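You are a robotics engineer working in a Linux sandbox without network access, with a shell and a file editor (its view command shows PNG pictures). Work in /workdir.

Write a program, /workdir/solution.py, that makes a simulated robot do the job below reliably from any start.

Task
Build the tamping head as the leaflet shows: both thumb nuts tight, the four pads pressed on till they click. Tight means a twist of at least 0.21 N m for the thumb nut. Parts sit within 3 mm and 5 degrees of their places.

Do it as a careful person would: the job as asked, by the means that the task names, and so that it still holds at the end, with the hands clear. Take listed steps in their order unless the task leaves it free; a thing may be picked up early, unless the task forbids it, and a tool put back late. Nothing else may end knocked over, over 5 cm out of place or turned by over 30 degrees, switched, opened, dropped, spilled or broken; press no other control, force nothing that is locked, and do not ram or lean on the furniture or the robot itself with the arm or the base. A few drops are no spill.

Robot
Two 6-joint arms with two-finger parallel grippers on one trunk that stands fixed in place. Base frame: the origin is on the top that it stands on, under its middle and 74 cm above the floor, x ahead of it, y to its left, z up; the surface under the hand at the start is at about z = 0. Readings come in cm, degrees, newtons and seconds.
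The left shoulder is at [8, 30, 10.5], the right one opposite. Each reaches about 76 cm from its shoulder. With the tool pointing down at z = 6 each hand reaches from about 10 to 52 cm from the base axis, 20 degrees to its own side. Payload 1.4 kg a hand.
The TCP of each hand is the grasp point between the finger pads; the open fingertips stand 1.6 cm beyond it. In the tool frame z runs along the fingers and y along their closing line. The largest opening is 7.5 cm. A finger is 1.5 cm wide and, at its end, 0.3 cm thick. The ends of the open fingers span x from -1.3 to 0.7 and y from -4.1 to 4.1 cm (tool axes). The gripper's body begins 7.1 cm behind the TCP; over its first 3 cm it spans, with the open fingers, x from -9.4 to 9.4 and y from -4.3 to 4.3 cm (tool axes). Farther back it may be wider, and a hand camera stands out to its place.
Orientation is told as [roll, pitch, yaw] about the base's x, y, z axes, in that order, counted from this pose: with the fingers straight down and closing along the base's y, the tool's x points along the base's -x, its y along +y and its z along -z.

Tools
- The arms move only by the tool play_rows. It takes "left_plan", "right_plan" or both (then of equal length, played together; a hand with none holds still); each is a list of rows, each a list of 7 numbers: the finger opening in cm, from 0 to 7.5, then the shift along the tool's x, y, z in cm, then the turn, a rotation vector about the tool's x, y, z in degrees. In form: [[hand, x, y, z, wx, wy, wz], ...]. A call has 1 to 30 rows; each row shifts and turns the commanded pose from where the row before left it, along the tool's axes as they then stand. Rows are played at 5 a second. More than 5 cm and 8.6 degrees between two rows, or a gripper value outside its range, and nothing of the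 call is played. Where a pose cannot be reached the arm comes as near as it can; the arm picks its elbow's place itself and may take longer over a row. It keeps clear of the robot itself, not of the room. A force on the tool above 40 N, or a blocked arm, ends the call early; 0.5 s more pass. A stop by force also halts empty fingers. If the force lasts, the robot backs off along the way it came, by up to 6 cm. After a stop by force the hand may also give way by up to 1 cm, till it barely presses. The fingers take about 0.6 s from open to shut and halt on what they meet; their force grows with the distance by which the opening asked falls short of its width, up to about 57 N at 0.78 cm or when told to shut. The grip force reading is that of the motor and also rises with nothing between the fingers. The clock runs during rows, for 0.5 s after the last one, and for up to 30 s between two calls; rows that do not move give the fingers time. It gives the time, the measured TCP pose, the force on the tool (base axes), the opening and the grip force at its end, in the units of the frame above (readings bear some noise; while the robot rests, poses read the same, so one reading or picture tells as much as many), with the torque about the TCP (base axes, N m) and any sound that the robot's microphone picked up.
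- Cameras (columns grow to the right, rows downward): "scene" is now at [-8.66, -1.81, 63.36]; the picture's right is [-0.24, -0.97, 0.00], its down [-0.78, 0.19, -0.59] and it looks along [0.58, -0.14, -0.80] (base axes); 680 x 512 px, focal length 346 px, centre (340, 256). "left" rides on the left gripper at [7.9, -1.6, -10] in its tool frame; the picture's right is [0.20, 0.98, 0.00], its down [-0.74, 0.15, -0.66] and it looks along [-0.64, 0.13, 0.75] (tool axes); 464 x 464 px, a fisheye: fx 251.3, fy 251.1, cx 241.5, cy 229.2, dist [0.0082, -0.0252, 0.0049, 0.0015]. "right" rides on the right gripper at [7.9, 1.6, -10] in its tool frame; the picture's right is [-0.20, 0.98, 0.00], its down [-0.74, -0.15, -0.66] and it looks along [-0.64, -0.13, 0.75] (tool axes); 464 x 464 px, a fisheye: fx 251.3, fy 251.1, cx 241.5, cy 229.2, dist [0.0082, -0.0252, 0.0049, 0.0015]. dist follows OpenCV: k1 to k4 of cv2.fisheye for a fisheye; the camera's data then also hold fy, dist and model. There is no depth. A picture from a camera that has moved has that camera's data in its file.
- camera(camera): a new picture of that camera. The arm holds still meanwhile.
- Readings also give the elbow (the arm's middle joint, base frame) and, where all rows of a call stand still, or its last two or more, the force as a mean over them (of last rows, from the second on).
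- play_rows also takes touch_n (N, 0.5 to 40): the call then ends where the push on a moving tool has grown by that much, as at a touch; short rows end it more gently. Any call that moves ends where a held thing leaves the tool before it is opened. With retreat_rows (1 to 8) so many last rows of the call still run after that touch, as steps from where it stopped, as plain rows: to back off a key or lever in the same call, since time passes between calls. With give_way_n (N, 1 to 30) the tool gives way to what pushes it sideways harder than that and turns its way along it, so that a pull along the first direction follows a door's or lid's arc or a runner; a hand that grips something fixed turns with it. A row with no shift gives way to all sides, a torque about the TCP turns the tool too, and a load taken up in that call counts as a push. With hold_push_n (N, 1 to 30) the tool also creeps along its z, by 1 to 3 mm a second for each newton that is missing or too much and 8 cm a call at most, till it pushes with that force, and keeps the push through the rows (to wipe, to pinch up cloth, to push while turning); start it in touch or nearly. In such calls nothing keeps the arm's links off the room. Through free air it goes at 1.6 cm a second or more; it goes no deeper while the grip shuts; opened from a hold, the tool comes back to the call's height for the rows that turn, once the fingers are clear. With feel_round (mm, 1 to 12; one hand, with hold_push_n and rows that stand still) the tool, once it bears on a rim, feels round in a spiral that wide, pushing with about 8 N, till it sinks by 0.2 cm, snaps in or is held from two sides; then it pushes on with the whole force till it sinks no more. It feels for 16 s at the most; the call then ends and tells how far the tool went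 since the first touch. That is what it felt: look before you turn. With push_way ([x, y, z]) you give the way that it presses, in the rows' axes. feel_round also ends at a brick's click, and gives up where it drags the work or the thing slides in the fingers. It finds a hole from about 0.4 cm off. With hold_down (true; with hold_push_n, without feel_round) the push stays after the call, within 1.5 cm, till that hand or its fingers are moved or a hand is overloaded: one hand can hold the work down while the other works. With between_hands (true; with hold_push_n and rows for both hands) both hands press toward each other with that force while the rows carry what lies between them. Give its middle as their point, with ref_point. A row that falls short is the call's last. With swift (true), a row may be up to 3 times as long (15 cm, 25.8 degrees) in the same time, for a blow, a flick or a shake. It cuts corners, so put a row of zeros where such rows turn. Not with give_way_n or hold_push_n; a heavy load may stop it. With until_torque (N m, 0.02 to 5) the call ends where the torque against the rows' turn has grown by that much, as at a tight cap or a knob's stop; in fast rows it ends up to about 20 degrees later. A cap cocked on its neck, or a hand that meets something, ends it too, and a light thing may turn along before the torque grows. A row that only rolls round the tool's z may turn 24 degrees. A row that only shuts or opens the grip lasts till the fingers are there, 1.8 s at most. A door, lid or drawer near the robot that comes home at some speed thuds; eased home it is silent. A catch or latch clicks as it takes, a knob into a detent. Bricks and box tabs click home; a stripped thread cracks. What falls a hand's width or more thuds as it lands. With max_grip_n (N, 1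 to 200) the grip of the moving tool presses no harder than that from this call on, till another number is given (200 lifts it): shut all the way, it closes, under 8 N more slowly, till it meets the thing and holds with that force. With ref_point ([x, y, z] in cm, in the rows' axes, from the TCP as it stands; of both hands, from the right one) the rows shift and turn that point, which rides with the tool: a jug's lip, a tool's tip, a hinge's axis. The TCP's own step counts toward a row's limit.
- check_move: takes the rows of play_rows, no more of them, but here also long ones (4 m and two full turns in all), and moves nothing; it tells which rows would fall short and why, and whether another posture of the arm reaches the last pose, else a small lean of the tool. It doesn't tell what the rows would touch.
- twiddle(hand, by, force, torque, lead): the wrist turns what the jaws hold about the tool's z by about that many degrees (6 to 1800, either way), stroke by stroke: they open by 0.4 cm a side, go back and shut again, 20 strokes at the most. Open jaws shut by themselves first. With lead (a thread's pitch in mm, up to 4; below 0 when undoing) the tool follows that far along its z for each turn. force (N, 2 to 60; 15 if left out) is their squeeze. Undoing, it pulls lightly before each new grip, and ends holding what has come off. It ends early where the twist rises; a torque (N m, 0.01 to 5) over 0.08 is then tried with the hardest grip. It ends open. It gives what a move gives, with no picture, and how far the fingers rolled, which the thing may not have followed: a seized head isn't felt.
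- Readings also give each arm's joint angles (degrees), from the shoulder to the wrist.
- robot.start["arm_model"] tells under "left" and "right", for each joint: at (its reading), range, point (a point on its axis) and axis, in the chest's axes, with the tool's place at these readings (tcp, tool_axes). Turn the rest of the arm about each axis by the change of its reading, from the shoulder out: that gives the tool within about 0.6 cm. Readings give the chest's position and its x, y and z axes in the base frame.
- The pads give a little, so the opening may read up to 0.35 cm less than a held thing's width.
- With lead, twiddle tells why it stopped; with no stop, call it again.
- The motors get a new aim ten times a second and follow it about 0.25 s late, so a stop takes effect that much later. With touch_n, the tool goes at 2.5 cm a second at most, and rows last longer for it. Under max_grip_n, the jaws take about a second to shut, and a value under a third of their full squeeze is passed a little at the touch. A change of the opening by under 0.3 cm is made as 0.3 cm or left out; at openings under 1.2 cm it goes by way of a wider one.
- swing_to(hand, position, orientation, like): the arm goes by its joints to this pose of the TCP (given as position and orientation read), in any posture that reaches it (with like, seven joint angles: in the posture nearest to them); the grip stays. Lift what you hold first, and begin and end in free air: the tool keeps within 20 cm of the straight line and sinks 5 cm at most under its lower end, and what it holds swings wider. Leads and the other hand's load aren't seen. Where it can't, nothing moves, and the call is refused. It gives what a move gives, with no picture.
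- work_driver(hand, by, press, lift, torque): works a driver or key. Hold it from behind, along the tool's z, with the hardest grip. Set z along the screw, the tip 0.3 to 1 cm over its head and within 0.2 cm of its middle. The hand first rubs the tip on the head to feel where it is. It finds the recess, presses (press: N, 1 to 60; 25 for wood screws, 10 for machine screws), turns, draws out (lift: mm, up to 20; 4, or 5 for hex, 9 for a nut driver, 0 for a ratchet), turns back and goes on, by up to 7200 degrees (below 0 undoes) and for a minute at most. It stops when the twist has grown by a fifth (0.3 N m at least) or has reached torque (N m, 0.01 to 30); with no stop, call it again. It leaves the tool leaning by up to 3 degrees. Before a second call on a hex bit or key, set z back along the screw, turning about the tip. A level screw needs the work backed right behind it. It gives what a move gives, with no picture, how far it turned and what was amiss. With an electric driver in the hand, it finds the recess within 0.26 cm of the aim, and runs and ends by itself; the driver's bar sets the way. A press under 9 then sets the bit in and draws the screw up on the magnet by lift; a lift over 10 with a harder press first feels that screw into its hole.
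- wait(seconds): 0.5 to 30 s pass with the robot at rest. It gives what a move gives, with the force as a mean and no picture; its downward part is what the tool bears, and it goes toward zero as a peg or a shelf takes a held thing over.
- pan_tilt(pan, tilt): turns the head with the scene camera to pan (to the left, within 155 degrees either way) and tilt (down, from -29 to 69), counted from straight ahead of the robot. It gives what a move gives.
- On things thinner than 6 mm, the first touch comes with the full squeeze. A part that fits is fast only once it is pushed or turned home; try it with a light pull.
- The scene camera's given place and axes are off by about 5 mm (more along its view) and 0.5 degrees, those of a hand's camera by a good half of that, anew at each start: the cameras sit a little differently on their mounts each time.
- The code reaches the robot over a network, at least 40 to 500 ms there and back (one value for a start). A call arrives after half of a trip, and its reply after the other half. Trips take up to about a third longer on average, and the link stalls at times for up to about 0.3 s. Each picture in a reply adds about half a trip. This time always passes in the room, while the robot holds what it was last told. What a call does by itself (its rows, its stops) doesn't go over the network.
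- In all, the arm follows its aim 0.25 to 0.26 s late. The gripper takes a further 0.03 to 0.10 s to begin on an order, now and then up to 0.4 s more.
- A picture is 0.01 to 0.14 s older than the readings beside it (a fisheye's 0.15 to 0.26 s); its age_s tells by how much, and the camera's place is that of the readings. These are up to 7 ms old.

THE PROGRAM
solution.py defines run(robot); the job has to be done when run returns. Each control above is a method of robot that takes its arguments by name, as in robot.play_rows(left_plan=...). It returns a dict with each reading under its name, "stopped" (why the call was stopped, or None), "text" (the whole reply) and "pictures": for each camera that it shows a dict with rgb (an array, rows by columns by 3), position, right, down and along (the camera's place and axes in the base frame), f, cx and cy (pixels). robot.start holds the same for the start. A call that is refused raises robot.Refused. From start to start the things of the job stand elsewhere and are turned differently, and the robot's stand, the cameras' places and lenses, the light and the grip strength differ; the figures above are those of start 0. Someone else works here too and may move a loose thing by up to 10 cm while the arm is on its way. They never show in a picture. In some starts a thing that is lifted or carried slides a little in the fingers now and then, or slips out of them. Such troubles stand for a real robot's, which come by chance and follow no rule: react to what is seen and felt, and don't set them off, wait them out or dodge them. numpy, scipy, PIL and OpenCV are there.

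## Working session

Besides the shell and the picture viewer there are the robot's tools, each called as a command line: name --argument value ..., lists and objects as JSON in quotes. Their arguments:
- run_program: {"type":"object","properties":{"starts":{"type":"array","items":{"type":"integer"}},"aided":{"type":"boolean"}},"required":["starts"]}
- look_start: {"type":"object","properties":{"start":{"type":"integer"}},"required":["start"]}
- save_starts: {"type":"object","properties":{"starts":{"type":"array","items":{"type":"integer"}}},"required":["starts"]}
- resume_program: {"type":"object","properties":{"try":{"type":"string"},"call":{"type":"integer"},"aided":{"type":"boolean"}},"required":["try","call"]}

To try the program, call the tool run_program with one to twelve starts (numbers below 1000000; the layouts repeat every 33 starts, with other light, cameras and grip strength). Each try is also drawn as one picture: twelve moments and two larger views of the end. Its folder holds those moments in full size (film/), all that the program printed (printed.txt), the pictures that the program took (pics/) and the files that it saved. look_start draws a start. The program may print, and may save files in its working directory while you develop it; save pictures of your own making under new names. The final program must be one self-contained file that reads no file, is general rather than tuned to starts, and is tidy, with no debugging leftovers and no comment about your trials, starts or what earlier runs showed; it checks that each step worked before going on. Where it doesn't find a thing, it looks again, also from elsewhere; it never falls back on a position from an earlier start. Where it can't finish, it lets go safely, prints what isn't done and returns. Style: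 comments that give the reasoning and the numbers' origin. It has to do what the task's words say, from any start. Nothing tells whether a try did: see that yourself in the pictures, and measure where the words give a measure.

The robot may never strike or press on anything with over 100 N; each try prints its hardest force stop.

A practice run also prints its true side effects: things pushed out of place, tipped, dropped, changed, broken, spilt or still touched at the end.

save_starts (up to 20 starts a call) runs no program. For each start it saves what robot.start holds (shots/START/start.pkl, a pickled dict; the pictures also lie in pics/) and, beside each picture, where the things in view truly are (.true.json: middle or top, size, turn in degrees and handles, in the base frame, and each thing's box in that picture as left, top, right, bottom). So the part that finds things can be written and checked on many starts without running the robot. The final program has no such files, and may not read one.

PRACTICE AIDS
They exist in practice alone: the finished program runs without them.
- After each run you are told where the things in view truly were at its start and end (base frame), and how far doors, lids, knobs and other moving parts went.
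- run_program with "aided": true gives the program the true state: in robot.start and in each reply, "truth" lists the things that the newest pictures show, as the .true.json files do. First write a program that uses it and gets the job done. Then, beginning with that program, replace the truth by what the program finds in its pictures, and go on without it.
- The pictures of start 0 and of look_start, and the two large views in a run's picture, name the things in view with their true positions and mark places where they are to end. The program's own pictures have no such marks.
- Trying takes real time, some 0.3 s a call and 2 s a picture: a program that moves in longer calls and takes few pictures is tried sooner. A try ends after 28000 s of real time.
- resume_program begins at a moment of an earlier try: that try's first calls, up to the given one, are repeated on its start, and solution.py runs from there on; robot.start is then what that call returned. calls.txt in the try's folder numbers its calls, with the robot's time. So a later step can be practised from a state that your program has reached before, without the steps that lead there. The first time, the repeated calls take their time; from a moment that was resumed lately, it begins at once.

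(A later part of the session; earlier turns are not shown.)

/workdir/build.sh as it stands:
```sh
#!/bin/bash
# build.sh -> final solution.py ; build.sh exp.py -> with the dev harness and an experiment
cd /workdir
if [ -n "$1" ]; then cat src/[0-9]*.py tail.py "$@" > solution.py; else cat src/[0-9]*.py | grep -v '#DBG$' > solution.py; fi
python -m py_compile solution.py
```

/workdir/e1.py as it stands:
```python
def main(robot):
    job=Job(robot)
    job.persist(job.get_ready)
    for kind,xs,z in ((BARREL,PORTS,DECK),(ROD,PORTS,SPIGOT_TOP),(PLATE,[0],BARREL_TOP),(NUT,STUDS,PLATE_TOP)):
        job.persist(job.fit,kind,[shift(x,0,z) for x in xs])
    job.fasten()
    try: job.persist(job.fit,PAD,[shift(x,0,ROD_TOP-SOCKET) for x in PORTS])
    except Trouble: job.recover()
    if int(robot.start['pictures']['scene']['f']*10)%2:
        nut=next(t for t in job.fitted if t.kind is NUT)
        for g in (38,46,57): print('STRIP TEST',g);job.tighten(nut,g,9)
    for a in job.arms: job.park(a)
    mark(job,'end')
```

```bash
cd /workdir && cat src/9_job.py; cat dev.py
```

```text
# ---------------------------------------------------------------------------- the job

THREAD = 0.125  # cm for each turn (M8)
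NUT_START = 0.75  # how high over the plate a nut comes to rest on its stud, unturned
NUT_PINCH = 1.2
NUT_OPENING = 4.5
STROKE_STEP = 8  # degrees
# The twist as read: 0.21 N m are asked for, the wrist's friction adds 0.07, and readings scatter by 0.1.
TIGHT = 0.42


class Job(Handling):

    def fit(self, kind, seats):
        """Fits a part of this kind on each of the seats, and strikes those off the list."""
        while seats:
            if not any(thing.kind is kind for thing in self.loose):
                self.survey()
                if not any(thing.kind is kind for thing in self.loose):
                    raise Trouble(f'no {kind.name} is to be seen')
            arm, part, lean, target = self.plan(kind, seats)
            self.pick(arm, part, lean)
            if isinstance(target, Thing):
                self.attempt = arm, lean, target.place
                self.set_down(arm, target)
                continue
            self.attempt = arm, lean, carry(arm.manifold, seats[target][:3, 3])
            self.join(arm, seats[target])
            del seats[target]
            mark(self, '%s%d' % (kind.name[-3:], len(seats)))  #DBG

    def join(self, arm, seat):
        kind = arm.held.kind
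        goal = self.enter(arm, self.bring(arm, seat))
        if kind is PAD:
            self.press(arm, goal)
        elif kind is NUT:
            seat = shift(z=NUT_START) @ seat
        else:
            self.sink(arm, goal)
        self.let_go(arm)
        part = Thing(kind, seat)
        self.fitted.append(part)
        self.inspect(arm, part)

    def inspect(self, arm, part):
        """The step from where a fitted part should be to where it is seen, or None."""
        view = arm.look()
        seen = self.sight_work(arm, view)
        frame = (arm.manifold if seen is None else seen) @ part.frame
        view.blockers = arm.in_the_way() + self.work_solids(arm, part)
        fit = view.find(frame, part.kind.outline, deviations(0.2, 0.2, 0.3, 2, 2, 1))
        print('  inspect', seen is not None, to_step(inv(frame) @ fit.frame), '%.2f %d' % (fit.share, fit.count))  #DBG
        return to_step(inv(frame) @ fit.frame) if fit.good(0.4) else None

    def press(self, arm, goal):
        for force in (6, 12, 18, 24, 28, 32):
            command = arm.bearing(carry(arm.tool, arm.held.place), -force * Z)
            arm.steady(list(np.linspace(arm.command, command, 4)[1:]), free=False)
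            print('  press', force, to_step(inv(goal) @ arm.tool @ arm.held.frame), arm.reply[arm.side + '_contact_force'])  #DBG
            if 'click' in arm.reply['text']:
                return
        raise Trouble('a pad does not click')

    # ---- the nuts

    def stroke(self, nut):
        """An arm and its tool poses, in the nut's frame, for the longest clockwise stroke. The wrist's
        last axis passes beside the fingers, so the whole arm has to circle the stud."""
        leans = np.arange(-10, 41, 10)
        pinches = shift(z=NUT_PINCH) @ pose(turns(Y, -leans) @ DOWN) @ shift(0.25, 0, -PINCH[2])
        tools = pose(turns(Z, -np.arange(0, 720, STROKE_STEP))) @ pinches[:, None]
        best = (0,)
        for arm in (arm for arm in self.arms if arm.calibrated):
            frame = arm.manifold @ shift(nut.place[0], 0, PLATE_TOP)
            costs = effort(arm, frame @ tools, (0, NUT_START + 1.6), NUT_OPENING, self.fixtures(arm, nut))
            costs += self.wariness(arm, carry(arm.manifold, nut.place))[np.searchsorted(LEANS, leans), None]
            joints = arm.linkage.solve(frame @ tools)
            for lean, cost, row, postures in zip(leans, costs, tools, joints):
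                smooth = np.isfinite(cost[:-1] + cost[1:]) & (np.nan_to_num(abs(np.diff(postures, axis=0))).max(1) < 20)
                for first in range(360 // STROKE_STEP):
                    count = np.argmin(np.r_[smooth[first:first + 27], False])
                    if count > 2:
                        merit = count / (1 + abs(lean) / 80 + cost[first:first + count + 1].mean() / 20)
                        best = max(best, (merit, arm, lean, row[first:first + count + 1]), key=lambda entry: entry[0])
        if not best[0]:
            raise Trouble('no arm can turn a thumb nut')
        print('stroke', best[1].side, best[2], STROKE_STEP * (len(best[3]) - 1), '%.1f' % best[0])  #DBG
        return best[1], best[3]

    def sight_nut(self, arm, nut):
        step = self.inspect(arm, nut)
        if step is None or length(step[:2]) > 0.5:
            raise Trouble('a thumb nut is not to be seen on its stud')
        nut.frame[2, 3] += step[2]

    def reach_nut(self, nut, way):
        """Brings open fingers over a nut. Returns the arm and the tool poses of its stroke."""
        arm, tools = self.stroke(nut)
        tools = tools[::way]
        self.attempt = arm, None, carry(arm.manifold, nut.place)
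        hover = arm.linkage.solve(shift(z=1.6) @ arm.manifold @ nut.frame @ tools[0])
        self.make_room(arm, hover)
        arm.opening = NUT_OPENING
        self.travel(arm, hover)
        arm.anchor()
        self.sight_nut(arm, nut)
        arm.settle(arm.manifold @ nut.frame @ tools[0], PINCH, 0.8, 0.2)
        return arm, tools

    def grip_nut(self, arm, nut, tools, force):
        """Centres the fingers on a nut and shuts them. Returns the postures of the stroke."""
        tools = arm.manifold @ nut.frame @ tools
        pinch = carry(tools[0], PINCH)
        if length((carry(arm.tool, PINCH) - pinch)[:2]) > 0.25:
            arm.settle(tools[0], PINCH, 0, 0.15)
        for _ in range(2):
            if abs(carry(arm.tool, PINCH)[2] - pinch[2]) > 0.22:
                arm.lower(PINCH, pinch[2])
        e = to_step(inv(tools[0]) @ arm.tool)[:3]  #DBG
        arm.set_opening(0, max_grip_n=force)
        print('  grip', force, e, arm.gap, self.robot.n)  #DBG
        if abs(arm.gap - NUT.width + 0.12) > 0.35:
            raise Trouble('the fingers did not close on a thumb nut')
        return arm.linkage.solve(tools)

    def roll(self, arm, nut, path, way):
        """Turns a gripped nut along postures. Returns the twist at their end."""
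        commands = arm.lead(path)
        arm.play(commands + commands[-1:] * 2)
        print('    roll', len(path), arm.gap, to_step(inv(arm.linkage.place(path[-1])) @ arm.tool), arm.reply[arm.side + '_wrist_torque'], arm.reply[arm.side + '_contact_force'], (arm.command - arm.reading)[5].round(2))  #DBG
        if arm.gap < NUT.width - 0.7:
            raise Trouble('the fingers slipped off a thumb nut')
        nut.frame[2, 3] = max(nut.place[2] - way * THREAD * len(path) * STROKE_STEP / 360, PLATE_TOP)
        return arm.reply[arm.side + '_wrist_torque'][2]

    def release_nut(self, arm, nut, back=()):
        """Opens the fingers, and takes them back along these tool poses or else up."""
        arm.relax()
        arm.set_opening(NUT_OPENING)
        if len(back):
            arm.follow(arm.linkage.solve(arm.manifold @ nut.frame @ back))
        else:
            self.rise(arm, 2.0)
            self.sight_nut(arm, nut)
            self.inspect(arm, next(thing for thing in self.fitted if thing.kind is PLATE))  #DBG

    def run_down(self, nut, gap):
        """Runs a nut down till about so much is left between it and the plate."""
        for _ in range(3):
            if nut.place[2] < PLATE_TOP + gap + 0.08:
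                return
            arm, tools = self.reach_nut(nut, 1)
            left = int((nut.place[2] - PLATE_TOP - gap) / THREAD * 360 / STROKE_STEP)
            while left > 0:
                count = min(left, len(tools) - 1)
                self.roll(arm, nut, self.grip_nut(arm, nut, tools, 10)[1:count + 1], 1)
                left -= count
                self.release_nut(arm, nut, tools[count::-1] if left else ())
        raise Trouble('a thumb nut does not go down its stud')

    def ease(self, nut):
        """Turns a tight nut back by some 200 degrees."""
        arm, tools = self.reach_nut(nut, -1)
        left = 200 // STROKE_STEP
        while left > 0:
            count = min(left, len(tools) - 1)
            self.roll(arm, nut, self.grip_nut(arm, nut, tools, 45)[1:count + 1], -1)
            left -= count
            self.release_nut(arm, nut, tools[count::-1] if left else ())

    def tighten(self, nut, grip=30, tight=TIGHT):
        """Turns a nut till it is tight. The grip slips before the thread can strip; as slipping fingers
        soon roll off the nut, the twist is read every few rows."""
        arm, tools = self.reach_nut(nut, 1)
        turned = 0
        while turned < 6 * 360:
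            path, stiff = self.grip_nut(arm, nut, tools, grip), 0
            for first in range(1, len(path), 4):
                twist = self.roll(arm, nut, path[first:first + 4], 1)
                if twist > tight:
                    return self.release_nut(arm, nut)
                stiff += twist > 0.25
                if stiff == 2:
                    if tight > 1: return self.release_nut(arm, nut)  #DBG
                    grip = min(grip + 8, 57)
                    break
            turned += STROKE_STEP * (first + 3)
            self.release_nut(arm, nut, tools[first + 3::-1])
        raise Trouble('a thumb nut does not get tight')

    # ---- the whole

    def recover(self):
        """Gets the hands clear and empty after a step has failed."""
        if self.attempt:
            self.setbacks.append(self.attempt)
        self.attempt = None
        for arm in self.arms:
            if arm.held and arm.gap < arm.held.kind.width - 0.7:
                arm.held = None
            if not arm.held and arm.opening == 0:
                arm.relax()
                arm.set_opening(min(arm.gap + 1.5, WIDE_OPEN))
            for _ in range(4):
                centres, radii = arm.balls(arm.joints, arm.gap, arm.held)
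                if clearance((centres, radii), self.loose_solids() + self.work_solids(arm)) < 1.2:
                    self.rise(arm, 1.5)
            if arm.held:
                spots = self.spots(arm.held.kind, 25)
                costs = [effort(arm, spot.frame @ spins(spot.kind) @ inv(arm.held.frame), (0, LIFT), wide(spot.kind),
                                self.fixtures(arm)).min() for spot in spots]
                self.set_down(arm, spots[np.argmin(costs)])

    def persist(self, step, *arguments):
        """Does a step; when it fails, puts things right and takes it up again."""
        for number in itertools.count():
            try:
                if number:
                    self.recover()
                return step(*arguments)
            except Trouble as trouble:
                print('TROUBLE', trouble, self.robot.n, traceback.format_exc().split('\n')[-5].strip()[-40:])  #DBG
                mark(self, 'trouble%d' % self.robot.n)  #DBG
                if number == 7:
                    raise
                print(f'Trying again, as {trouble}.')

    def get_ready(self):
        for arm in self.arms:
            arm.anchor()
        self.survey()
        for arm in self.arms:
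            if not arm.calibrated:
                self.calibrate(arm)
        if not any(arm.calibrated for arm in self.arms):
            raise Trouble("the hands' cameras do not make out the manifold")
        mark(self, 'ready')  #DBG

    def fasten(self):
        """The studs stand outside the barrels, so a nut that is run home alone levers the plate's other
        end up. The second nut finds its stop against the first and is eased off; then they are tightened in turn."""
        first, second = (thing for thing in self.fitted if thing.kind is NUT)
        self.persist(self.run_down, first, 0.22)
        self.persist(self.run_down, second, 0.15)
        mark(self, 'rundown')  #DBG
        self.persist(self.tighten, second)
        self.persist(self.ease, second)
        for nut in first, second, first:
            self.persist(self.tighten, nut)
        mark(self, 'tight')  #DBG
import glob,pickle,json,time
for _f in sorted(glob.glob('/workdir/src/[0-9]*.py')): exec(compile(open(_f).read(),_f,'exec'))
from PIL import Image
np.set_printoptions(precision=2,suppress=True,linewidth=170)
def save(a,f): Image.fromarray(np.clip(a,0,255).astype(np.uint8)).save(f)
def crop(v,items,size=300,span=None,dots=True):
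    """items: list of (frame,outline); zoomed crop with the samples drawn"""
    D=[(v.visible(f,o),*v.drawn(f,v.visible(f,o))) for f,o in items];P=np.vstack([d[1] for d in D])
    if not len(P): return np.zeros((size,size,3),np.uint8)
    c=(P.min(0)+P.max(0))/2;span=span or (P.max(0)-P.min(0)).max()*1.25+8;k=size/span
    A=np.array([[k,0,size/2-k*c[0]],[0,k,size/2-k*c[1]]]);im=np.clip(cv2.warpAffine(v.image,A,(size,size),flags=cv2.INTER_CUBIC),0,255).astype(np.uint8)
    for e,p,n in D:
        if not len(e) or not dots: continue
        f,st=v.edges_near(p,n,e[:,9:],2);ok=(st>1)&(abs(((f-p)*n).sum(1))<1)
        for q,o in zip(p,ok): cv2.circle(im,tuple(np.int32((q@A[:,:2].T+A[:,2])*16)),16,(0,255,0) if o else (255,0,0),-1,cv2.LINE_AA,4)
    return im
def sheet(ims,cols,f='v/a.png'):
    ims=list(ims)+[ims[0]*0]*(-len(ims)%cols);save(np.vstack([np.hstack(ims[i:i+cols]) for i in range(0,len(ims),cols)]),f)
KN={'cylinder barrel':BARREL,'piston rod':ROD,'tamping pad':PAD,'thumb nut':NUT,'guide plate':PLATE,'air manifold':MANIFOLD}

def truth(s):
    T={}
    for c in('scene','left','right'):
        for t in json.load(open(f'/workdir/shots/{s}/pics/000_{c}.true.json'))['things']:
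            if t['name'] in KN: T[tuple(t['centre'])]=Thing(KN[t['name']],pose((0,0,t['yaw']),(*t['centre'][:2],0)))
    return list(T.values())
def load(run):
    return pickle.load(open(glob.glob(f'/workdir/runs/{run}/log.pkl')[0] if '_' in run else glob.glob(f'/workdir/runs/{run}*/log.pkl')[0],'rb'))
def asview(r,k=-1):
    v=View(r['pic']);f=r['fits'][k] if r['fits'] else None
    v.frame=f['camera'] if f else r['tool']@r['mount']
    if f: v.blockers=[Solid(*b) for b in f['blockers']]
    return v
def show(r,ks=None,size=300,span=None,dots=True):
    """a recorded view with its recorded fits; ks: which fits to zoom on (None: whole picture)"""
    im=View(r['pic']).image;F=r['fits'] if ks is None else [r['fits'][k] for k in ks]
    P=np.vstack([f['px'] for f in F]+[np.zeros((0,2))])
    if ks is None or not len(P): c=np.array([232,232.]);span=464
    else: c=(P.min(0)+P.max(0))/2;span=span or (P.max(0)-P.min(0)).max()*1.3+10
    k=size/span;A=np.array([[k,0,size/2-k*c[0]],[0,k,size/2-k*c[1]]]);im=np.clip(cv2.warpAffine(im,A,(size,size),flags=cv2.INTER_CUBIC),0,255).astype(np.uint8)
    for f in F if dots else []:
        for q,o in zip(f['px'],f['ok']): cv2.circle(im,tuple(np.int32((q@A[:,:2].T+A[:,2])*16)),14,(0,255,0) if o else (255,0,0),-1,cv2.LINE_AA,4)
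    cv2.putText(im,str(r['n']),(2,12),0,.4,(255,255,0));return im
def lags(L,start=None):
    """per play_rows call: side, n, commands (all rows), reading before, reading after, reply"""
    start=start or list(L['marks'].values())[0]['start'];out=[];K={h:Linkage(start,h) for h in('left','right')};C={};Q={}
    rd=lambda r,h:pose(Rotation.from_euler('xyz',r[h+'_orientation'],degrees=True).as_matrix()@DOWN,r[h+'_position'])
    for n,k,kw,r in L['calls']:
        if k=='swing_to': h=kw['hand'];C[h]=pose(Rotation.from_euler('xyz',kw['orientation'],degrees=True).as_matrix()@DOWN,kw['position']);Q[h]=K[h].solve(rd(r,h))
        if k=='play_rows':
            h='left' if 'left_plan' in kw else 'right';cs=[]
            if h not in C: continue
            for row in kw[h+'_plan']: C[h]=C[h]@to_pose(np.array(row[1:]));cs.append(C[h])
            q=K[h].solve(rd(r,h));out.append(dict(h=h,n=n,c=K[h].solve(np.array(cs)),q0=Q[h],q=q,r=r,K=K[h]));Q[h]=q
            if 'now the measured' in r['text']: C[h]=rd(r,h)
    return out
def plot(x,y,c=None,ylim=None,title='',size=(230,260),xlim=None):
    W,H=size;im=np.full((H,W,3),255,np.uint8);x=np.asarray(x,float);y=np.asarray(y,float);xl=xlim or (x.min(),x.max()+1e-6);yl=ylim or (y.min(),y.max()+1e-6)
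    fx=lambda a:int(8+(a-xl[0])/(xl[1]-xl[0])*(W-16));fy=lambda a:int(H-14-(a-yl[0])/(yl[1]-yl[0])*(H-28))
    for g in np.arange(np.ceil(yl[0]*2),yl[1]*2+.01)/2 if yl[1]-yl[0]<6 else np.linspace(*yl,5): cv2.line(im,(0,fy(g)),(W,fy(g)),(150,)*3 if g==0 else (225,)*3)
    for i in range(len(x)): cv2.circle(im,(fx(x[i]),fy(y[i])),2,c[i] if c else (0,0,0),-1)
    cv2.putText(im,f'{title} y{yl[0]:.1f}..{yl[1]:.1f}',(2,11),0,.38,(0,0,0));cv2.putText(im,f'x {xl[0]:.2f}..{xl[1]:.2f}',(2,H-3),0,.38,(0,0,0));im[:,-1]=0;return im
def lagrows(L,start,m=None):
    """(side,n,joint,direction,lag,load) for joints that ended a call moving"""
    K={h:Linkage(start,h) for h in('left','right')};out=[]
    rd=lambda r,h:pose(Rotation.from_euler('xyz',r[h+'_orientation'],degrees=True).as_matrix()@DOWN,r[h+'_position'])
    C={h:K[h].place(a['command']) for h,a in zip(('left','right'),m['arms'])} if m else {};Q={h:a['reading'] for h,a in zip(('left','right'),m['arms'])} if m else {}
    for n,k,kw,r in L['calls']:
        if k=='swing_to': h=kw['hand'];C[h]=pose(Rotation.from_euler('xyz',kw['orientation'],degrees=True).as_matrix()@DOWN,kw['position']);Q[h]=K[h].solve(rd(r,h))
        if k!='play_rows': continue
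        h='left' if 'left_plan' in kw else 'right'
        if h not in C: continue
        cs=[C[h]]
        for row in kw[h+'_plan']: C[h]=C[h]@to_pose(np.array(row[1:]));cs.append(C[h])
        cs=K[h].solve(np.array(cs));q=K[h].solve(rd(r,h))
        if 'now the measured' in r['text']: C[h]=rd(r,h)
        elif 'out of reach' not in r['text']:
            for j in range(6):
                d=np.diff(cs[:,j]);d=d[:-4] if j==1 and len(d)>4 else d;d=d[abs(d)>.02]
                if len(d) and abs(q[j]-Q[h][j])>.5 and (np.sign(d[-3:])==np.sign(q[j]-Q[h][j])).all(): out.append((h=='right',n,j,np.sign(d[-1]),cs[-1,j]-q[j],K[h].loads(q)[j],abs(d[-1]),len(cs)-1))
        Q[h]=q
    return np.array(out,float)
def trace(L,st,m,h,lo,hi):
    K=Linkage(st,h);a=m['arms'][h=='right'] if m else None;C=K.place(a['command']) if m else None;Q=a['reading'] if m else None
    rd=lambda r:pose(Rotation.from_euler('xyz',r[h+'_orientation'],degrees=True).as_matrix()@DOWN,r[h+'_position'])
    for n,k,kw,r in L['calls']:
        if k=='swing_to' and kw['hand']==h: C=pose(Rotation.from_euler('xyz',kw['orientation'],degrees=True).as_matrix()@DOWN,kw['position']);Q=K.solve(rd(r))
        if k!='play_rows' or h+'_plan' not in kw: continue
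        c0=K.solve(C)
        for row in kw[h+'_plan']: C=C@to_pose(np.array(row[1:]))
        q=K.solve(rd(r));c=K.solve(C)
        if lo<=n<=hi: print(n,len(kw[h+'_plan']),'dc',c-c0,'dq',q-Q,'lag',c-q)
        Q=q
        if 'now the measured' in r['text']: C=rd(r)
S=lambda s:pickle.load(open(f'/workdir/shots/{s}/start.pkl','rb'))
class Fake: pass
def offline(folder,name):
    """the job as it was at a mark, without a robot"""
    m=load(folder)['marks'][name];r=Fake();r.start=m['start'];job=Job(r);K={k.name:k for k in CUES};T=lambda t:t and Thing(K[t[0]],*t[1:])
    job.loose,job.fitted,job.furniture=[T(t) for t in m['loose']],[T(t) for t in m['fitted']],[T(t) for t in m['furniture'] if isinstance(t,tuple)]
    for a,d in zip(job.arms,m['arms']): a.state[:]=d.pop('state');d['held']=T(d['held']);a.__dict__.update(d)
    return job
```

```bash
cd /workdir && ./build.sh e1.py && echo built
```

```text
built
```

run_program --starts '[0,1,3,5,6,10,17,21]'

```text
start 0: the program ran to its end; ended at 734 s after 313 calls; force stops 0; side effects: th piston3 is still touched; picture: runs/030_start0/film.png
truly, at the start (base frame, cm): air manifold middle [32.7, -12.9, 5.0], turned -88.0 degrees; cylinder barrel middle [27.3, 13.0, 2.5], turned 71.0 degrees; piston rod middle [46.0, -6.0, 3.8], turned -93.0 degrees; cylinder barrel middle [24.7, 20.1, 2.5], turned -67.0 degrees; piston rod middle [59.8, 10.8, 3.8], turned -145.0 degrees; cylinder barrel middle [47.6, -0.9, 2.5], turned -129.0 degrees; piston rod middle [19.9, 14.7, 3.8], turned -167.0 degrees; cylinder barrel middle [54.3, 17.6, 2.5], turned -174.0 degrees; piston rod middle [47.6, 6.5, 3.8], turned -158.0 degrees; guide plate middle [19.9, -17.8, 0.6], turned -110.0 degrees; tamping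 pad middle [47.4, -44.7, 1.3], turned 23.0 degrees; tamping pad middle [34.1, -49.2, 1.3], turned -152.0 degrees; tamping pad middle [47.4, -20.1, 1.3], turned -72.0 degrees; tamping pad middle [24.1, -38.0, 1.3], turned 120.0 degrees; thumb nut middle [38.9, -32.8, 0.9], turned 21.0 degrees; thumb nut middle [43.2, -12.7, 0.9], turned 131.0 degrees
truly, at the end (base frame, cm): air manifold middle [32.7, -12.9, 5.0], turned -88.0 degrees; cylinder barrel middle [32.9, -15.9, 4.9], turned 31.0 degrees; piston rod middle [32.9, -15.8, 6.8], turned -102.0 degrees; cylinder barrel middle [32.4, -3.9, 4.9], turned -125.0 degrees; piston rod middle [59.8, 10.8, 3.8], turned -145.0 degrees; cylinder barrel middle [33.0, -21.9, 4.9], turned -106.0 degrees; cylinder barrel middle [32.6, -9.9, 4.9], turned 138.0 degrees; piston rod middle [24.2, 20.0, 3.8], turned -132.0 degrees; guide plate middle [19.9, -17.8, 0.6], turned -110.0 degrees; tamping pad middle [47.4, -44.7, 1.3], turned 23.0 degrees; tamping pad middle [47.4, -20.1, 1.3], turned -72.0 degrees; tamping pad middle [24.1, -38.0, 1.3], turned 120.0 degrees; thumb nut middle [38.9, -32.8, 0.9], turned 21.0 degrees; thumb nut middle [43.2, -12.7, 0.9], turned 131.0 degrees; piston holder middle [41.0, 17.0, 0.8], turned -90.0 degrees
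Trouble('a piston rod sticks above its place') last ['trouble313'] troubles 11 real 936

start 1: the program ran to its end; ended at 899 s after 391 calls; force stops 0; side effects: th piston2 is still touched; picture: runs/030_start1/film.png
truly, at the start (base frame, cm): air manifold middle [42.2, -21.4, 5.0], turned 69.0 degrees; cylinder barrel middle [30.8, 16.3, 2.5], turned 105.0 degrees; piston rod middle [23.1, 1.9, 3.8], turned 40.0 degrees; cylinder barrel middle [29.5, -2.6, 2.5], turned -141.0 degrees; piston rod middle [16.1, 8.1, 3.8], turned 131.0 degrees; cylinder barrel middle [59.7, 3.1, 2.5], turned 77.0 degrees; piston rod middle [32.6, 9.4, 3.8], turned -52.0 degrees; cylinder barrel middle [5.0, -7.3, 2.5], turned -25.0 degrees; piston rod middle [34.1, 2.6, 3.8], turned -90.0 degrees; guide plate middle [16.1, -16.1, 0.6], turned -4.0 degrees; tamping pad middle [21.3, -26.4, 1.3], turned 16.0 degrees; tamping pad middle [23.8, -52.9, 1.3], turned 45.0 degrees; tamping pad middle [46.2, -48.7, 1.3], turned 125.0 degrees; tamping pad middle [37.9, -51.6, 1.3], turned 18.0 degrees; thumb nut middle [27.9, -41.5, 0.9], turned 61.0 degrees; thumb nut middle [39.4, -43.1, 0.9], turned 146.0 degrees
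truly, at the end (base frame, cm): air manifold middle [42.2, -21.4, 5.0], turned 69.0 degrees; cylinder barrel middle [45.3, -13.0, 4.9], turned 83.0 degrees; piston rod middle [41.1, -24.1, 6.8], turned -22.0 degrees; cylinder barrel middle [41.1, -24.1, 4.9], turned 178.0 degrees; piston rod middle [43.2, -18.5, 6.8], turned 69.0 degrees; cylinder barrel middle [39.0, -29.8, 4.9], turned 55.0 degrees; piston rod middle [22.8, 14.2, 3.8], turned -42.0 degrees; cylinder barrel middle [43.2, -18.5, 4.9], turned -107.0 degrees; piston rod middle [39.0, -29.8, 6.8], turned -142.0 degrees; guide plate middle [16.1, -16.1, 0.6], turned -4.0 degrees; tamping pad middle [21.3, -26.4, 1.3], turned 16.0 degrees; tamping pad middle [23.8, -52.9, 1.3], turned 45.0 degrees; tamping pad middle [46.2, -48.7, 1.3], turned 125.0 degrees; tamping pad middle [37.9, -51.6, 1.3], turned 18.0 degrees; thumb nut middle [27.9, -41.5, 0.9], turned 61.0 degrees; piston holder middle [41.0, 7.0, 0.8], turned -90.0 degrees
Trouble('a piston rod sticks above its place') last ['trouble391'] troubles 8 real 1128

start 3: the program ran to its end; ended at 770 s after 302 calls; force stops 0; side effects: none; picture: runs/030_start3/film.png
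truly, at the start (base frame, cm): air manifold middle [32.8, 7.3, 5.0], turned -128.0 degrees; cylinder barrel middle [36.8, 51.7, 2.5], turned 75.0 degrees; piston rod middle [54.6, 40.4, 3.8], turned -120.0 degrees; cylinder barrel middle [49.0, 28.6, 2.5], turned 120.0 degrees; piston rod middle [42.6, 32.2, 3.8], turned -144.0 degrees; cylinder barrel middle [23.0, 26.4, 2.5], turned -42.0 degrees; piston rod middle [42.8, 41.2, 3.8], turned 10.0 degrees; cylinder barrel middle [56.7, 48.1, 2.5], turned 146.0 degrees; piston rod middle [51.0, 17.2, 3.8], turned 37.0 degrees; guide plate middle [26.5, 17.1, 0.6], turned -138.0 degrees; tamping pad middle [16.2, 19.4, 1.3], turned 146.0 degrees; tamping pad middle [24.3, -13.8, 1.3], turned -90.0 degrees; tamping pad middle [33.8, -7.8, 1.3], turned 38.0 degrees; tamping pad middle [12.8, -22.4, 1.3], turned 101.0 degrees; thumb nut middle [42.8, 1.4, 0.9], turned 151.0 degrees; thumb nut middle [39.8, -4.2, 0.9], turned -94.0 degrees
truly, at the end (base frame, cm): air manifold middle [32.8, 7.3, 5.0], turned -128.0 degrees; piston rod middle [54.6, 40.4, 3.8], turned -120.0 degrees; cylinder barrel middle [34.6, 9.7, 4.9], turned 83.0 degrees; piston rod middle [42.6, 32.2, 3.8], turned -144.0 degrees; cylinder barrel middle [31.0, 5.0, 4.9], turned -159.0 degrees; piston rod middle [42.8, 41.2, 3.8], turned 10.0 degrees; cylinder barrel middle [27.3, 0.2, 4.9], turned 39.0 degrees; piston rod middle [51.0, 17.2, 3.8], turned 37.0 degrees; guide plate middle [26.5, 17.1, 0.6], turned -138.0 degrees; tamping pad middle [16.2, 19.4, 1.3], turned 146.0 degrees; tamping pad middle [24.3, -13.8, 1.3], turned -90.0 degrees; tamping pad middle [33.8, -7.8, 1.3], turned 38.0 degrees; tamping pad middle [12.8, -22.4,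 1.3], turned 101.0 degrees; thumb nut middle [42.8, 1.4, 0.9], turned 151.0 degrees; thumb nut middle [39.8, -4.2, 0.9], turned -94.0 degrees; piston seals carton middle [26.9, -46.7, 4.0], turned -139.0 degrees
Trouble('no barrel is to be seen') last ['trouble302'] troubles 8 real 836

start 5: the program ran to its end; ended at 691 s after 290 calls; force stops 0; side effects: none; picture: runs/030_start5/film.png
truly, at the start (base frame, cm): air manifold middle [32.8, -5.9, 5.0], turned -87.0 degrees; cylinder barrel middle [50.1, 11.9, 2.5], turned 124.0 degrees; piston rod middle [47.7, 27.2, 3.8], turned 111.0 degrees; cylinder barrel middle [24.1, 22.6, 2.5], turned -90.0 degrees; piston rod middle [19.7, 9.9, 3.8], turned -65.0 degrees; cylinder barrel middle [49.8, 0.9, 2.5], turned -157.0 degrees; cylinder barrel middle [32.6, 36.4, 2.5], turned -78.0 degrees; piston rod middle [44.5, -7.6, 3.8], turned -132.0 degrees; guide plate middle [11.0, 2.1, 0.6], turned 101.0 degrees; tamping pad middle [37.8, -28.0, 1.3], turned -148.0 degrees; tamping pad middle [22.0, -14.0, 1.3], turned -124.0 degrees; tamping pad middle [45.8, -17.6, 1.3], turned 103.0 degrees; tamping pad middle [26.8, -25.8, 1.3], turned 14.0 degrees; thumb nut middle [43.7, -0.8, 0.9], turned 53.0 degrees; thumb nut middle [41.8, -42.3, 0.9], turned 35.0 degrees; piston holder middle [41.0, 27.0, 0.8], turned -90.0 degrees
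truly, at the end (base frame, cm): air manifold middle [32.8, -5.9, 5.0], turned -87.0 degrees; cylinder barrel middle [33.0, -8.9, 4.9], turned 76.0 degrees; piston rod middle [32.3, 3.1, 6.8], turned 73.0 degrees; cylinder barrel middle [32.3, 3.1, 4.9], turned -158.0 degrees; piston rod middle [33.3, -14.9, 6.8], turned -112.0 degrees; cylinder barrel middle [33.3, -14.9, 4.9], turned 165.0 degrees; piston rod middle [32.6, -3.0, 6.8], turned 17.0 degrees; cylinder barrel middle [32.6, -3.0, 4.9], turned -145.0 degrees; piston rod middle [32.9, -8.9, 6.8], turned -130.0 degrees; guide plate middle [11.0, 2.1, 0.6], turned 101.0 degrees; tamping pad middle [37.8, -28.0, 1.3], turned -148.0 degrees; tamping pad middle [22.0, -14.0, 1.3], turned -124.0 degrees; tamping pad middle [45.8, -17.6, 1.3], turned 103.0 degrees; tamping pad middle [26.8, -25.8, 1.3], turned 14.0 degrees; thumb nut middle [43.7, -0.8, 0.9], turned 53.0 degrees; thumb nut middle [41.8, -42.3, 0.9], turned 35.0 degrees
Trouble('no arm can get a guide plate to its place') last ['trouble290'] troubles 2 real 906

start 6: the program ran to its end; ended at 1079 s after 491 calls; force stops 0; side effects: none; picture: runs/030_start6/film.png
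truly, at the start (base frame, cm): air manifold middle [37.0, -1.2, 5.0], turned -93.0 degrees; cylinder barrel middle [26.3, 12.1, 2.5], turned 167.0 degrees; piston rod middle [28.7, 31.3, 3.8], turned -120.0 degrees; cylinder barrel middle [20.2, 2.9, 2.5], turned -135.0 degrees; piston rod middle [34.8, 26.6, 3.8], turned -94.0 degrees; cylinder barrel middle [20.6, 15.9, 2.5], turned 61.0 degrees; piston rod middle [45.6, -1.6, 3.8], turned -36.0 degrees; cylinder barrel middle [10.2, 15.2, 2.5], turned -163.0 degrees; piston rod middle [44.8, 42.2, 3.8], turned 56.0 degrees; guide plate middle [13.2, -7.9, 0.6], turned -93.0 degrees; tamping pad middle [46.9, -34.8, 1.3], turned 53.0 degrees; tamping pad middle [25.8, -13.6, 1.3], turned 148.0 degrees; tamping pad middle [24.0, -24.3, 1.3], turned -174.0 degrees; tamping pad middle [57.1, -20.6, 1.3], turned 134.0 degrees; thumb nut middle [45.7, 7.4, 0.9], turned -21.0 degrees; thumb nut middle [46.6, -20.8, 0.9], turned -3.0 degrees
truly, at the end (base frame, cm): air manifold middle [37.0, -1.2, 5.0], turned -93.0 degrees; cylinder barrel middle [36.4, -10.2, 4.9], turned 159.0 degrees; piston rod middle [36.8, -4.2, 6.8], turned -176.0 degrees; cylinder barrel middle [37.1, 1.8, 4.9], turned -148.0 degrees; piston rod middle [37.1, 1.8, 6.8], turned -126.0 degrees; cylinder barrel middle [36.8, -4.2, 4.9], turned 49.0 degrees; piston rod middle [36.4, -10.2, 6.8], turned -60.0 degrees; cylinder barrel middle [37.5, 7.8, 4.9], turned 164.0 degrees; piston rod middle [37.5, 7.8, 6.8], turned 3.0 degrees; guide plate middle [37.0, -1.2, 8.0], turned -93.0 degrees; tamping pad middle [46.9, -34.8, 1.3], turned 53.0 degrees; tamping pad middle [25.8, -13.6, 1.3], turned 148.0 degrees; tamping pad middle [24.0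, -24.3, 1.3], turned -174.0 degrees; tamping pad middle [57.1, -20.6, 1.3], turned 134.0 degrees; thumb nut middle [45.7, 7.4, 0.9], turned -21.0 degrees; thumb nut middle [36.2, -14.9, 10.2], turned 24.0 degrees
Trouble('no arm can get a thumb nut to its place') last ['trouble491'] troubles 4 real 1546

start 10: the program ran to its end; ended at 715 s after 298 calls; force stops 0; side effects: none; picture: runs/030_start10/film.png
truly, at the start (base frame, cm): air manifold middle [30.8, -0.5, 5.0], turned -89.0 degrees; cylinder barrel middle [15.9, -0.8, 2.5], turned -9.0 degrees; piston rod middle [42.0, 12.7, 3.8], turned -140.0 degrees; cylinder barrel middle [49.2, 31.0, 2.5], turned 81.0 degrees; piston rod middle [44.2, 7.1, 3.8], turned -93.0 degrees; cylinder barrel middle [9.8, -6.0, 2.5], turned 116.0 degrees; piston rod middle [51.5, -2.3, 3.8], turned 136.0 degrees; cylinder barrel middle [28.8, 34.2, 2.5], turned -18.0 degrees; piston rod middle [12.4, 17.5, 3.8], turned 146.0 degrees; guide plate middle [23.0, -2.0, 0.6], turned -90.0 degrees; tamping pad middle [36.6, -27.7, 1.3], turned -163.0 degrees; tamping pad middle [21.1, -24.1, 1.3], turned -98.0 degrees; tamping pad middle [43.6, -1.2, 1.3], turned 164.0 degrees; tamping pad middle [39.1, -21.0, 1.3], turned 179.0 degrees; thumb nut middle [48.4, -40.1, 0.9], turned -47.0 degrees; thumb nut middle [28.6, -31.8, 0.9], turned 17.0 degrees
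truly, at the end (base frame, cm): air manifold middle [30.8, -0.5, 5.0], turned -89.0 degrees; cylinder barrel middle [30.7, 2.5, 4.9], turned -27.0 degrees; piston rod middle [30.6, 8.5, 6.8], turned -140.0 degrees; cylinder barrel middle [30.6, 8.5, 4.9], turned 21.0 degrees; piston rod middle [30.7, 2.5, 6.8], turned -112.0 degrees; cylinder barrel middle [30.9, -9.4, 4.9], turned 27.0 degrees; piston rod middle [30.9, -3.4, 6.8], turned 146.0 degrees; cylinder barrel middle [30.8, -3.4, 4.9], turned -87.0 degrees; guide plate middle [23.0, -2.0, 0.6], turned -90.0 degrees; tamping pad middle [36.6, -27.7, 1.3], turned -163.0 degrees; tamping pad middle [21.1, -24.1, 1.3], turned -98.0 degrees; tamping pad middle [43.6, -1.2, 1.3], turned 164.0 degrees; tamping pad middle [39.1, -21.0, 1.3], turned 179.0 degrees; thumb nut middle [48.4, -40.1, 0.9], turned -47.0 degrees; thumb nut middle [28.6, -31.8, 0.9], turned 17.0 degrees; piston holder middle [41.0, 27.0, 0.8], turned -90.0 degrees
Trouble('no arm can get a guide plate to its place') last ['trouble298'] troubles 2 real 874

start 17: the program ran to its end; ended at 620 s after 201 calls; force stops 0; side effects: none; picture: runs/030_start17/film.png
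truly, at the start (base frame, cm): air manifold middle [37.5, -16.3, 5.0], turned 127.0 degrees; cylinder barrel middle [6.4, 5.4, 2.5], turned -108.0 degrees; piston rod middle [22.8, 30.5, 3.8], turned 100.0 degrees; cylinder barrel middle [13.0, 1.7, 2.5], turned 58.0 degrees; piston rod middle [4.7, -17.3, 3.8], turned 170.0 degrees; cylinder barrel middle [-0.6, 15.7, 2.5], turned -57.0 degrees; piston rod middle [39.9, -5.2, 3.8], turned -130.0 degrees; cylinder barrel middle [-5.8, -6.9, 2.5], turned 17.0 degrees; piston rod middle [35.7, 0.0, 3.8], turned -35.0 degrees; guide plate middle [23.7, -18.0, 0.6], turned -48.0 degrees; tamping pad middle [59.1, -43.4, 1.3], turned 55.0 degrees; tamping pad middle [24.8, -33.0, 1.3], turned -96.0 degrees; tamping pad middle [53.4, -33.2, 1.3], turned 130.0 degrees; tamping pad middle [61.6, -31.7, 1.3], turned 146.0 degrees; thumb nut middle [40.1, -36.1, 0.9], turned -10.0 degrees; thumb nut middle [53.1, -15.3, 0.9], turned 150.0 degrees
truly, at the end (base frame, cm): air manifold middle [37.5, -16.3, 5.0], turned 127.0 degrees; cylinder barrel middle [42.8, -23.5, 4.9], turned -8.0 degrees; piston rod middle [22.8, 30.5, 3.8], turned 100.0 degrees; cylinder barrel middle [35.7, -13.9, 4.9], turned 4.0 degrees; piston rod middle [4.7, -17.3, 3.8], turned 170.0 degrees; cylinder barrel middle [32.1, -9.0, 4.9], turned -19.0 degrees; piston rod middle [39.9, -5.2, 3.8], turned -130.0 degrees; cylinder barrel middle [-5.8, -6.9, 2.5], turned 17.0 degrees; piston rod middle [35.7, 0.0, 3.8], turned -35.0 degrees; guide plate middle [23.7, -18.0, 0.6], turned -48.0 degrees; tamping pad middle [24.8, -33.0, 1.3], turned -96.0 degrees; tamping pad middle [53.4, -33.2, 1.3], turned 130.0 degrees; thumb nut middle [40.1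, -36.1, 0.9], turned -10.0 degrees; piston holder middle [17.0, 12.7, 0.8], turned -45.0 degrees
Trouble('a barrel is not between the fingers') last ['trouble201'] troubles 7 real 658

start 21: the program ran to its end; ended at 463 s after 132 calls; force stops 0; side effects: th barrel1 is still touched; picture: runs/030_start21/film.png
truly, at the start (base frame, cm): air manifold middle [33.0, 8.3, 5.0], turned -91.0 degrees; cylinder barrel middle [49.0, 21.8, 2.5], turned 106.0 degrees; piston rod middle [47.5, 40.8, 3.8], turned 80.0 degrees; cylinder barrel middle [10.6, 5.5, 2.5], turned 15.0 degrees; piston rod middle [35.4, 52.7, 3.8], turned 130.0 degrees; cylinder barrel middle [21.4, 26.8, 2.5], turned 84.0 degrees; piston rod middle [40.3, -1.6, 3.8], turned 3.0 degrees; cylinder barrel middle [42.4, 20.9, 2.5], turned -4.0 degrees; piston rod middle [11.0, 17.4, 3.8], turned 173.0 degrees; guide plate middle [24.3, 5.2, 0.6], turned 92.0 degrees; tamping pad middle [14.6, -4.6, 1.3], turned -38.0 degrees; tamping pad middle [56.9, -21.0, 1.3], turned 124.0 degrees; tamping pad middle [41.2, 11.4, 1.3], turned -136.0 degrees; tamping pad middle [46.7, -8.5, 1.3], turned -85.0 degrees; thumb nut middle [36.4, -28.5, 0.9], turned 27.0 degrees; thumb nut middle [25.9, -19.2, 0.9], turned 141.0 degrees
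truly, at the end (base frame, cm): air manifold middle [33.0, 8.3, 5.0], turned -91.0 degrees; cylinder barrel middle [49.0, 21.8, 2.5], turned 106.0 degrees; piston rod middle [47.5, 40.8, 3.8], turned 80.0 degrees; cylinder barrel middle [10.7, 5.6, 6.3], turned 15.0 degrees; piston rod middle [35.4, 52.7, 3.8], turned 130.0 degrees; cylinder barrel middle [21.4, 26.8, 2.5], turned 84.0 degrees; piston rod middle [40.3, -1.6, 3.8], turned 3.0 degrees; cylinder barrel middle [42.4, 20.9, 2.5], turned -4.0 degrees; piston rod middle [11.0, 17.4, 3.8], turned 173.0 degrees; guide plate middle [24.3, 5.2, 0.6], turned 92.0 degrees; tamping pad middle [14.6, -4.6, 1.3], turned -38.0 degrees; tamping pad middle [56.9, -21.0, 1.3], turned 124.0 degrees; tamping pad middle [41.2, 11.4, 1.3], turned -136.0 degrees; tamping pad middle [46.7, -8.5, 1.3], turned -85.0 degrees; thumb nut middle [25.9, -19.2, 0.9], turned 141.0 degrees; piston holder middle [41.0, 37.0, 0.8], turned -90.0 degrees
Trouble('there is no clear way for the left arm') last ['trouble132'] troubles 3 real 439
```

```bash
cd /workdir && for s in 0 1; do echo == $s; grep -v "^  held\|^  work" runs/030_start$s/log.txt | cut -c1-190 | head -120; done | head -150
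```

```text
== 0
survey None ['pad'] [('leaflet', 52.0, -16.0), ('piston holder', 40.0, 17.0), ('carton', 66.0, -57.0)]
survey -25 ['pad'] [('leaflet', 53.0, -16.0), ('piston holder', 40.0, 17.0), ('carton', 65.0, -57.0)]
survey 20 [] [('leaflet', 53.0, -16.0), ('piston holder', 40.0, 17.0), ('carton', 65.0, -57.0)]
calibrated left True 7 [-0.2   0.45 -0.14  0.56 -0.1  -1.78] [ 32.47 -12.8   -0.    -0.    -0.    92.66]
calibrated right True 7 [ 0.19 -0.36  0.69  0.78 -0.42  4.53] [ 32.2  -12.41   0.     0.    -0.    91.96]
MARK ready call 59
plan barrel 0.3 right [27.1 13. ] 20 1
  picked [-0.3  -0.02 -0.48  0.05 -0.76 -0.14] 3.04 68
  dip True [0. 0.] [ 0.04 -0.07] z -0.56 [-0.62  0.09 -0.06] 78
  inspect True [ 0.09 -0.24 -0.1   0.79 -0.37  0.04] 0.96 53
MARK rel3 call 82
plan barrel 0.3 left [24.16 20.94] 10 2
  picked [ 0.16  0.07  0.21  0.2   0.54 -0.02] 3.08 94
  dip True [0. 0.] [ 0.13 -0.17] z -0.46 [-0.13  0.09  0.11] 104
  sink [-0.04  0.02 -0.11 -0.13  0.19  0.21]
  inspect True [-0.29 -0.23 -0.37  1.03  0.66 -0.1 ] 0.98 55
MARK rel2 call 109
plan barrel 0.3 left [53.67 17.5 ] 20 1
TROUBLE a barrel is not between the fingers 115 ~~~~~~~~~^^^^^^^^^^^^^^^^^
MARK trouble115 call 115
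Trying again, as a barrel is not between the fingers.
plan barrel 0.4 left [46.38 -0.62] 20 1
TROUBLE the left hand cannot get there 119 ^^^^^^^^^^^^^^^^^^^^^^^^^^^^^^^^^^^^^^^^
MARK trouble119 call 119
Trying again, as the left hand cannot get there.
plan barrel 2.2 left [54.32 17.8 ] 30 1
moved barrel [54.32 17.8  -0.21] [49.29 15.6  -0.14]
TROUBLE a barrel has been moved 121 ~~~~~~~~~^^^^^^^^^^^^^^^^^
MARK trouble121 call 121
Trying again, as a barrel has been moved.
plan barrel 0.3 left [49.29 15.6 ] 20 1
  picked [ 0.17 -0.01  0.25  0.05  0.43 -0.03] 3.08 135
  dip True [0. 0.] [ 0.07 -0.13] z -0.72 [0.2  0.08 0.31] 145
  inspect True [-0.29 -0.2  -0.3   0.82 -0.49 -0.06] 0.91 51
MARK rel1 call 149
plan barrel 3.5 right [47.53 -0.9 ] 30 0
  picked [-0.09  0.   -0.17  0.06 -0.4   0.23] 3.04 166
  dip True [0. 0.] [0.07 0.16] z -0.59 [0.27 0.09 0.97] 175
  inspect True [ 0.07 -0.12 -0.05 -0.48  0.09 -0.01] 0.73 27
MARK rel0 call 179
plan piston rod 2.2 right [45.33 -5.6 ] 20 1
  picked [-0.18 -0.04 -0.31  0.14 -0.45  0.22] 1.09 189
  dip True [0. 0.] [-0.11 -0.  ] z -0.89 [-0.99  1.4   0.34] 198
  sink [ 0.   -0.1   2.24 -0.11 -0.1  -0.41]
  sink [-0.04 -0.03  0.9  -0.17  0.22 -0.14]
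  sink [ 0.02 -0.05  0.27 -0.06  0.03 -0.28]
  sink [ 0.01 -0.02  0.26  0.04 -0.16 -0.21]
  sink [ 0.03 -0.04  0.26  0.05 -0.16 -0.21]
  inspect True [-0.01 -0.01  0.02  0.24 -0.1   0.  ] 0.92 23
MARK rod3 call 207
plan piston rod 2.2 right [19.59 14.95] 20 2
  picked [-0.17 -0.1  -0.28  0.38 -0.57  0.05] 1.09 217
  dip True [0. 0.] [-0.11 -0.12] z -0.90 [-1.02  0.15 -0.13] 226
  sink [-0.03 -0.03  2.11 -0.23  0.02 -0.06]
  sink [-0.06 -0.03  0.88 -0.03  0.    0.04]
  sink [-0.08  0.04  0.17 -0.01 -0.02  0.24]
  sink [-0.05  0.05  0.16  0.09  0.07  0.17]
  sink [-0.    0.03  0.17  0.03  0.05  0.06]
  inspect True [-0.01  0.01  0.06 -0.25 -0.2   0.  ] 0.81 21
MARK rod2 call 235
plan piston rod 3.3 right [46.84  6.61] 30 1
  picked [-0.31  0.17 -0.47 -0.08 -0.11 -0.42] 1.09 246
TROUBLE the right hand cannot get there 248 (kind), self.fixtures(arm), 1.5), tools)
MARK trouble248 call 248
Trying again, as the right hand cannot get there.
  sink [ 0.15  0.18  0.76  0.82 -0.9  -0.02]
  sink [ 0.1   0.22  0.72  0.95 -0.73 -0.06]
TROUBLE a piston rod sticks above its place 256 ~~~~~~~~~^^^^^^^^^^^^^^^^^^^
MARK trouble256 call 256
Trying again, as a piston rod sticks above its place.
  sink [ 0.31  0.35  0.77  1.23 -1.18  0.12]
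  sink [ 0.3   0.38  0.72  1.25 -1.18  0.16]
TROUBLE a piston rod sticks above its place 266 ~~~~~~~~~^^^^^^^^^^^^^^^^^^^
MARK trouble266 call 266
Trying again, as a piston rod sticks above its place.
  sink [ 0.28  0.29  0.78  0.85 -1.01  0.17]
  sink [ 0.22  0.31  0.75  0.94 -0.91  0.17]
TROUBLE a piston rod sticks above its place 276 ~~~~~~~~~^^^^^^^^^^^^^^^^^^^
MARK trouble276 call 276
Trying again, as a piston rod sticks above its place.
  sink [ 0.23  0.23  0.76  0.45 -0.47 -0.06]
  sink [ 0.24  0.24  0.76  0.53 -0.53 -0.06]
  sink [ 0.24  0.28  0.75  0.61 -0.58 -0.06]
TROUBLE a piston rod sticks above its place 286 ~~~~~~~~~^^^^^^^^^^^^^^^^^^^
MARK trouble286 call 286
Trying again, as a piston rod sticks above its place.
  sink [ 0.34  0.53  0.78  1.16 -0.61  0.14]
  sink [ 0.36  0.51  0.76  1.22 -0.77  0.17]
  sink [ 0.38  0.52  0.76  1.3  -0.83  0.17]
TROUBLE a piston rod sticks above its place 295 ~~~~~~~~~^^^^^^^^^^^^^^^^^^^
MARK trouble295 call 295
Trying again, as a piston rod sticks above its place.
  sink [ 0.15  0.19  0.79  0.75 -0.96 -0.02]
  sink [ 0.11  0.27  0.76  0.79 -0.93  0.07]
TROUBLE a piston rod sticks above its place 303 ~~~~~~~~~^^^^^^^^^^^^^^^^^^^
MARK trouble303 call 303
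Trying again, as a piston rod sticks above its place.
  sink [ 0.08  0.21  0.77  0.52 -0.26  0.04]
  sink [ 0.07  0.19  0.75  0.53 -0.31 -0.07]
  sink [ 0.08  0.19  0.76  0.58 -0.26 -0.07]
TROUBLE a piston rod sticks above its place 313 ~~~~~~~~~^^^^^^^^^^^^^^^^^^^
MARK trouble313 call 313
Traceback (most recent call last):
  File "solution.py", line 1947, in run
    try: main(robot)
         ~~~~^^^^^^^
  File "solution.py", line 1955, in main
    job.persist(job.fit,kind,[shift(x,0,z) for x in xs])
    ~~~~~~~~~~~^^^^^^^^^^^^^^^^^^^^^^^^^^^^^^^^^^^^^^^^^
  File "solution.py", line 1857, in persist
    self.recover()
    ~~~~~~~~~~~~^^
  File "solution.py", line 1850, in recover
    self.set_down(arm, spots[np.argmin(costs)])
    ~~~~~~~~~~~~~^^^^^^^^^^^^^^^^^^^^^^^^^^^^^^
  File "solution.py", line 1630, in set_down
    self.sink(arm, frames[best])
    ~~~~~~~~~^^^^^^^^^^^^^^^^^^^
  File "solution.py", line 1605, in sink
    raise Trouble(f'a {arm.held.kind.name} sticks above its place')
== 1
survey None ['thumb nut', 'pad'] [('leaflet', 53.0, -30.0), ('piston holder', 41.0, 7.0)]
survey -25 ['thumb nut', 'pad'] [('leaflet', 54.0, -30.0), ('piston holder', 41.0, 7.0)]
survey 20 [] [('leaflet', 54.0, -30.0), ('piston holder', 41.0, 7.0)]
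calibrated left True 7 [ 0.67  0.79 -0.59  1.77  0.64 -0.34] [ 41.24 -21.43  -0.    -0.     0.    69.04]
calibrated right True 7 [-0.51 -0.14  0.72  3.13  0.06 -3.26] [ 40.72 -21.93  -0.    -0.    -0.    68.63]
MARK ready call 62
plan barrel 0.0 right [30.   -2.83] 10 1
  picked [-0.18 -0.05 -0.38 -0.13 -0.49 -0.01] 3.06 72
  dip True [0. 0.] [-0.   -0.06] z -0.72 [-0.75  0.71 -0.21] 84
  inspect True [-0.05 -0.15 -0.18  2.09 -0.14  0.02] 0.91 64
MARK rel3 call 88
plan barrel 0.3 right [31.5 16.3] 20 2
  picked [-0.04 -0.07 -0.28  0.14  0.27  0.18] 3.09 99
  dip True [0. 0.] [ 0.01 -0.  ] z -0.67 [ 0.27  0.17 -0.16] 109
  inspect True [ 0.22 -0.09 -0.12  0.6   0.07  0.02] 0.91 51
MARK rel2 call 113
plan barrel 0.4 right [ 5.4 -7.5] 20 1
  #124 swing_to REFUSED it found no way there; nothing moved
  #126 swing_to REFUSED it found no way there; nothing moved
  #128 swing_to REFUSED it found no way there; nothing moved
  #130 swing_to REFUSED it found no way there; nothing moved
  #132 swing_to REFUSED it found no way there; nothing moved
  #134 swing_to REFUSED it found no way there; nothing moved
  #136 swing_to REFUSED it found no way there; nothing moved
  picked [ 0.31 -0.04  0.98 -0.51  1.94  0.15] 3.09 158
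  dip True [0. 0.] [-0.   0.1] z -0.66 [-0.65 -0.03  0.05] 172
  inspect True [ 0.25 -0.14 -0.19  1.43 -0.09  0.05] 0.91 51
MARK rel1 call 176
```

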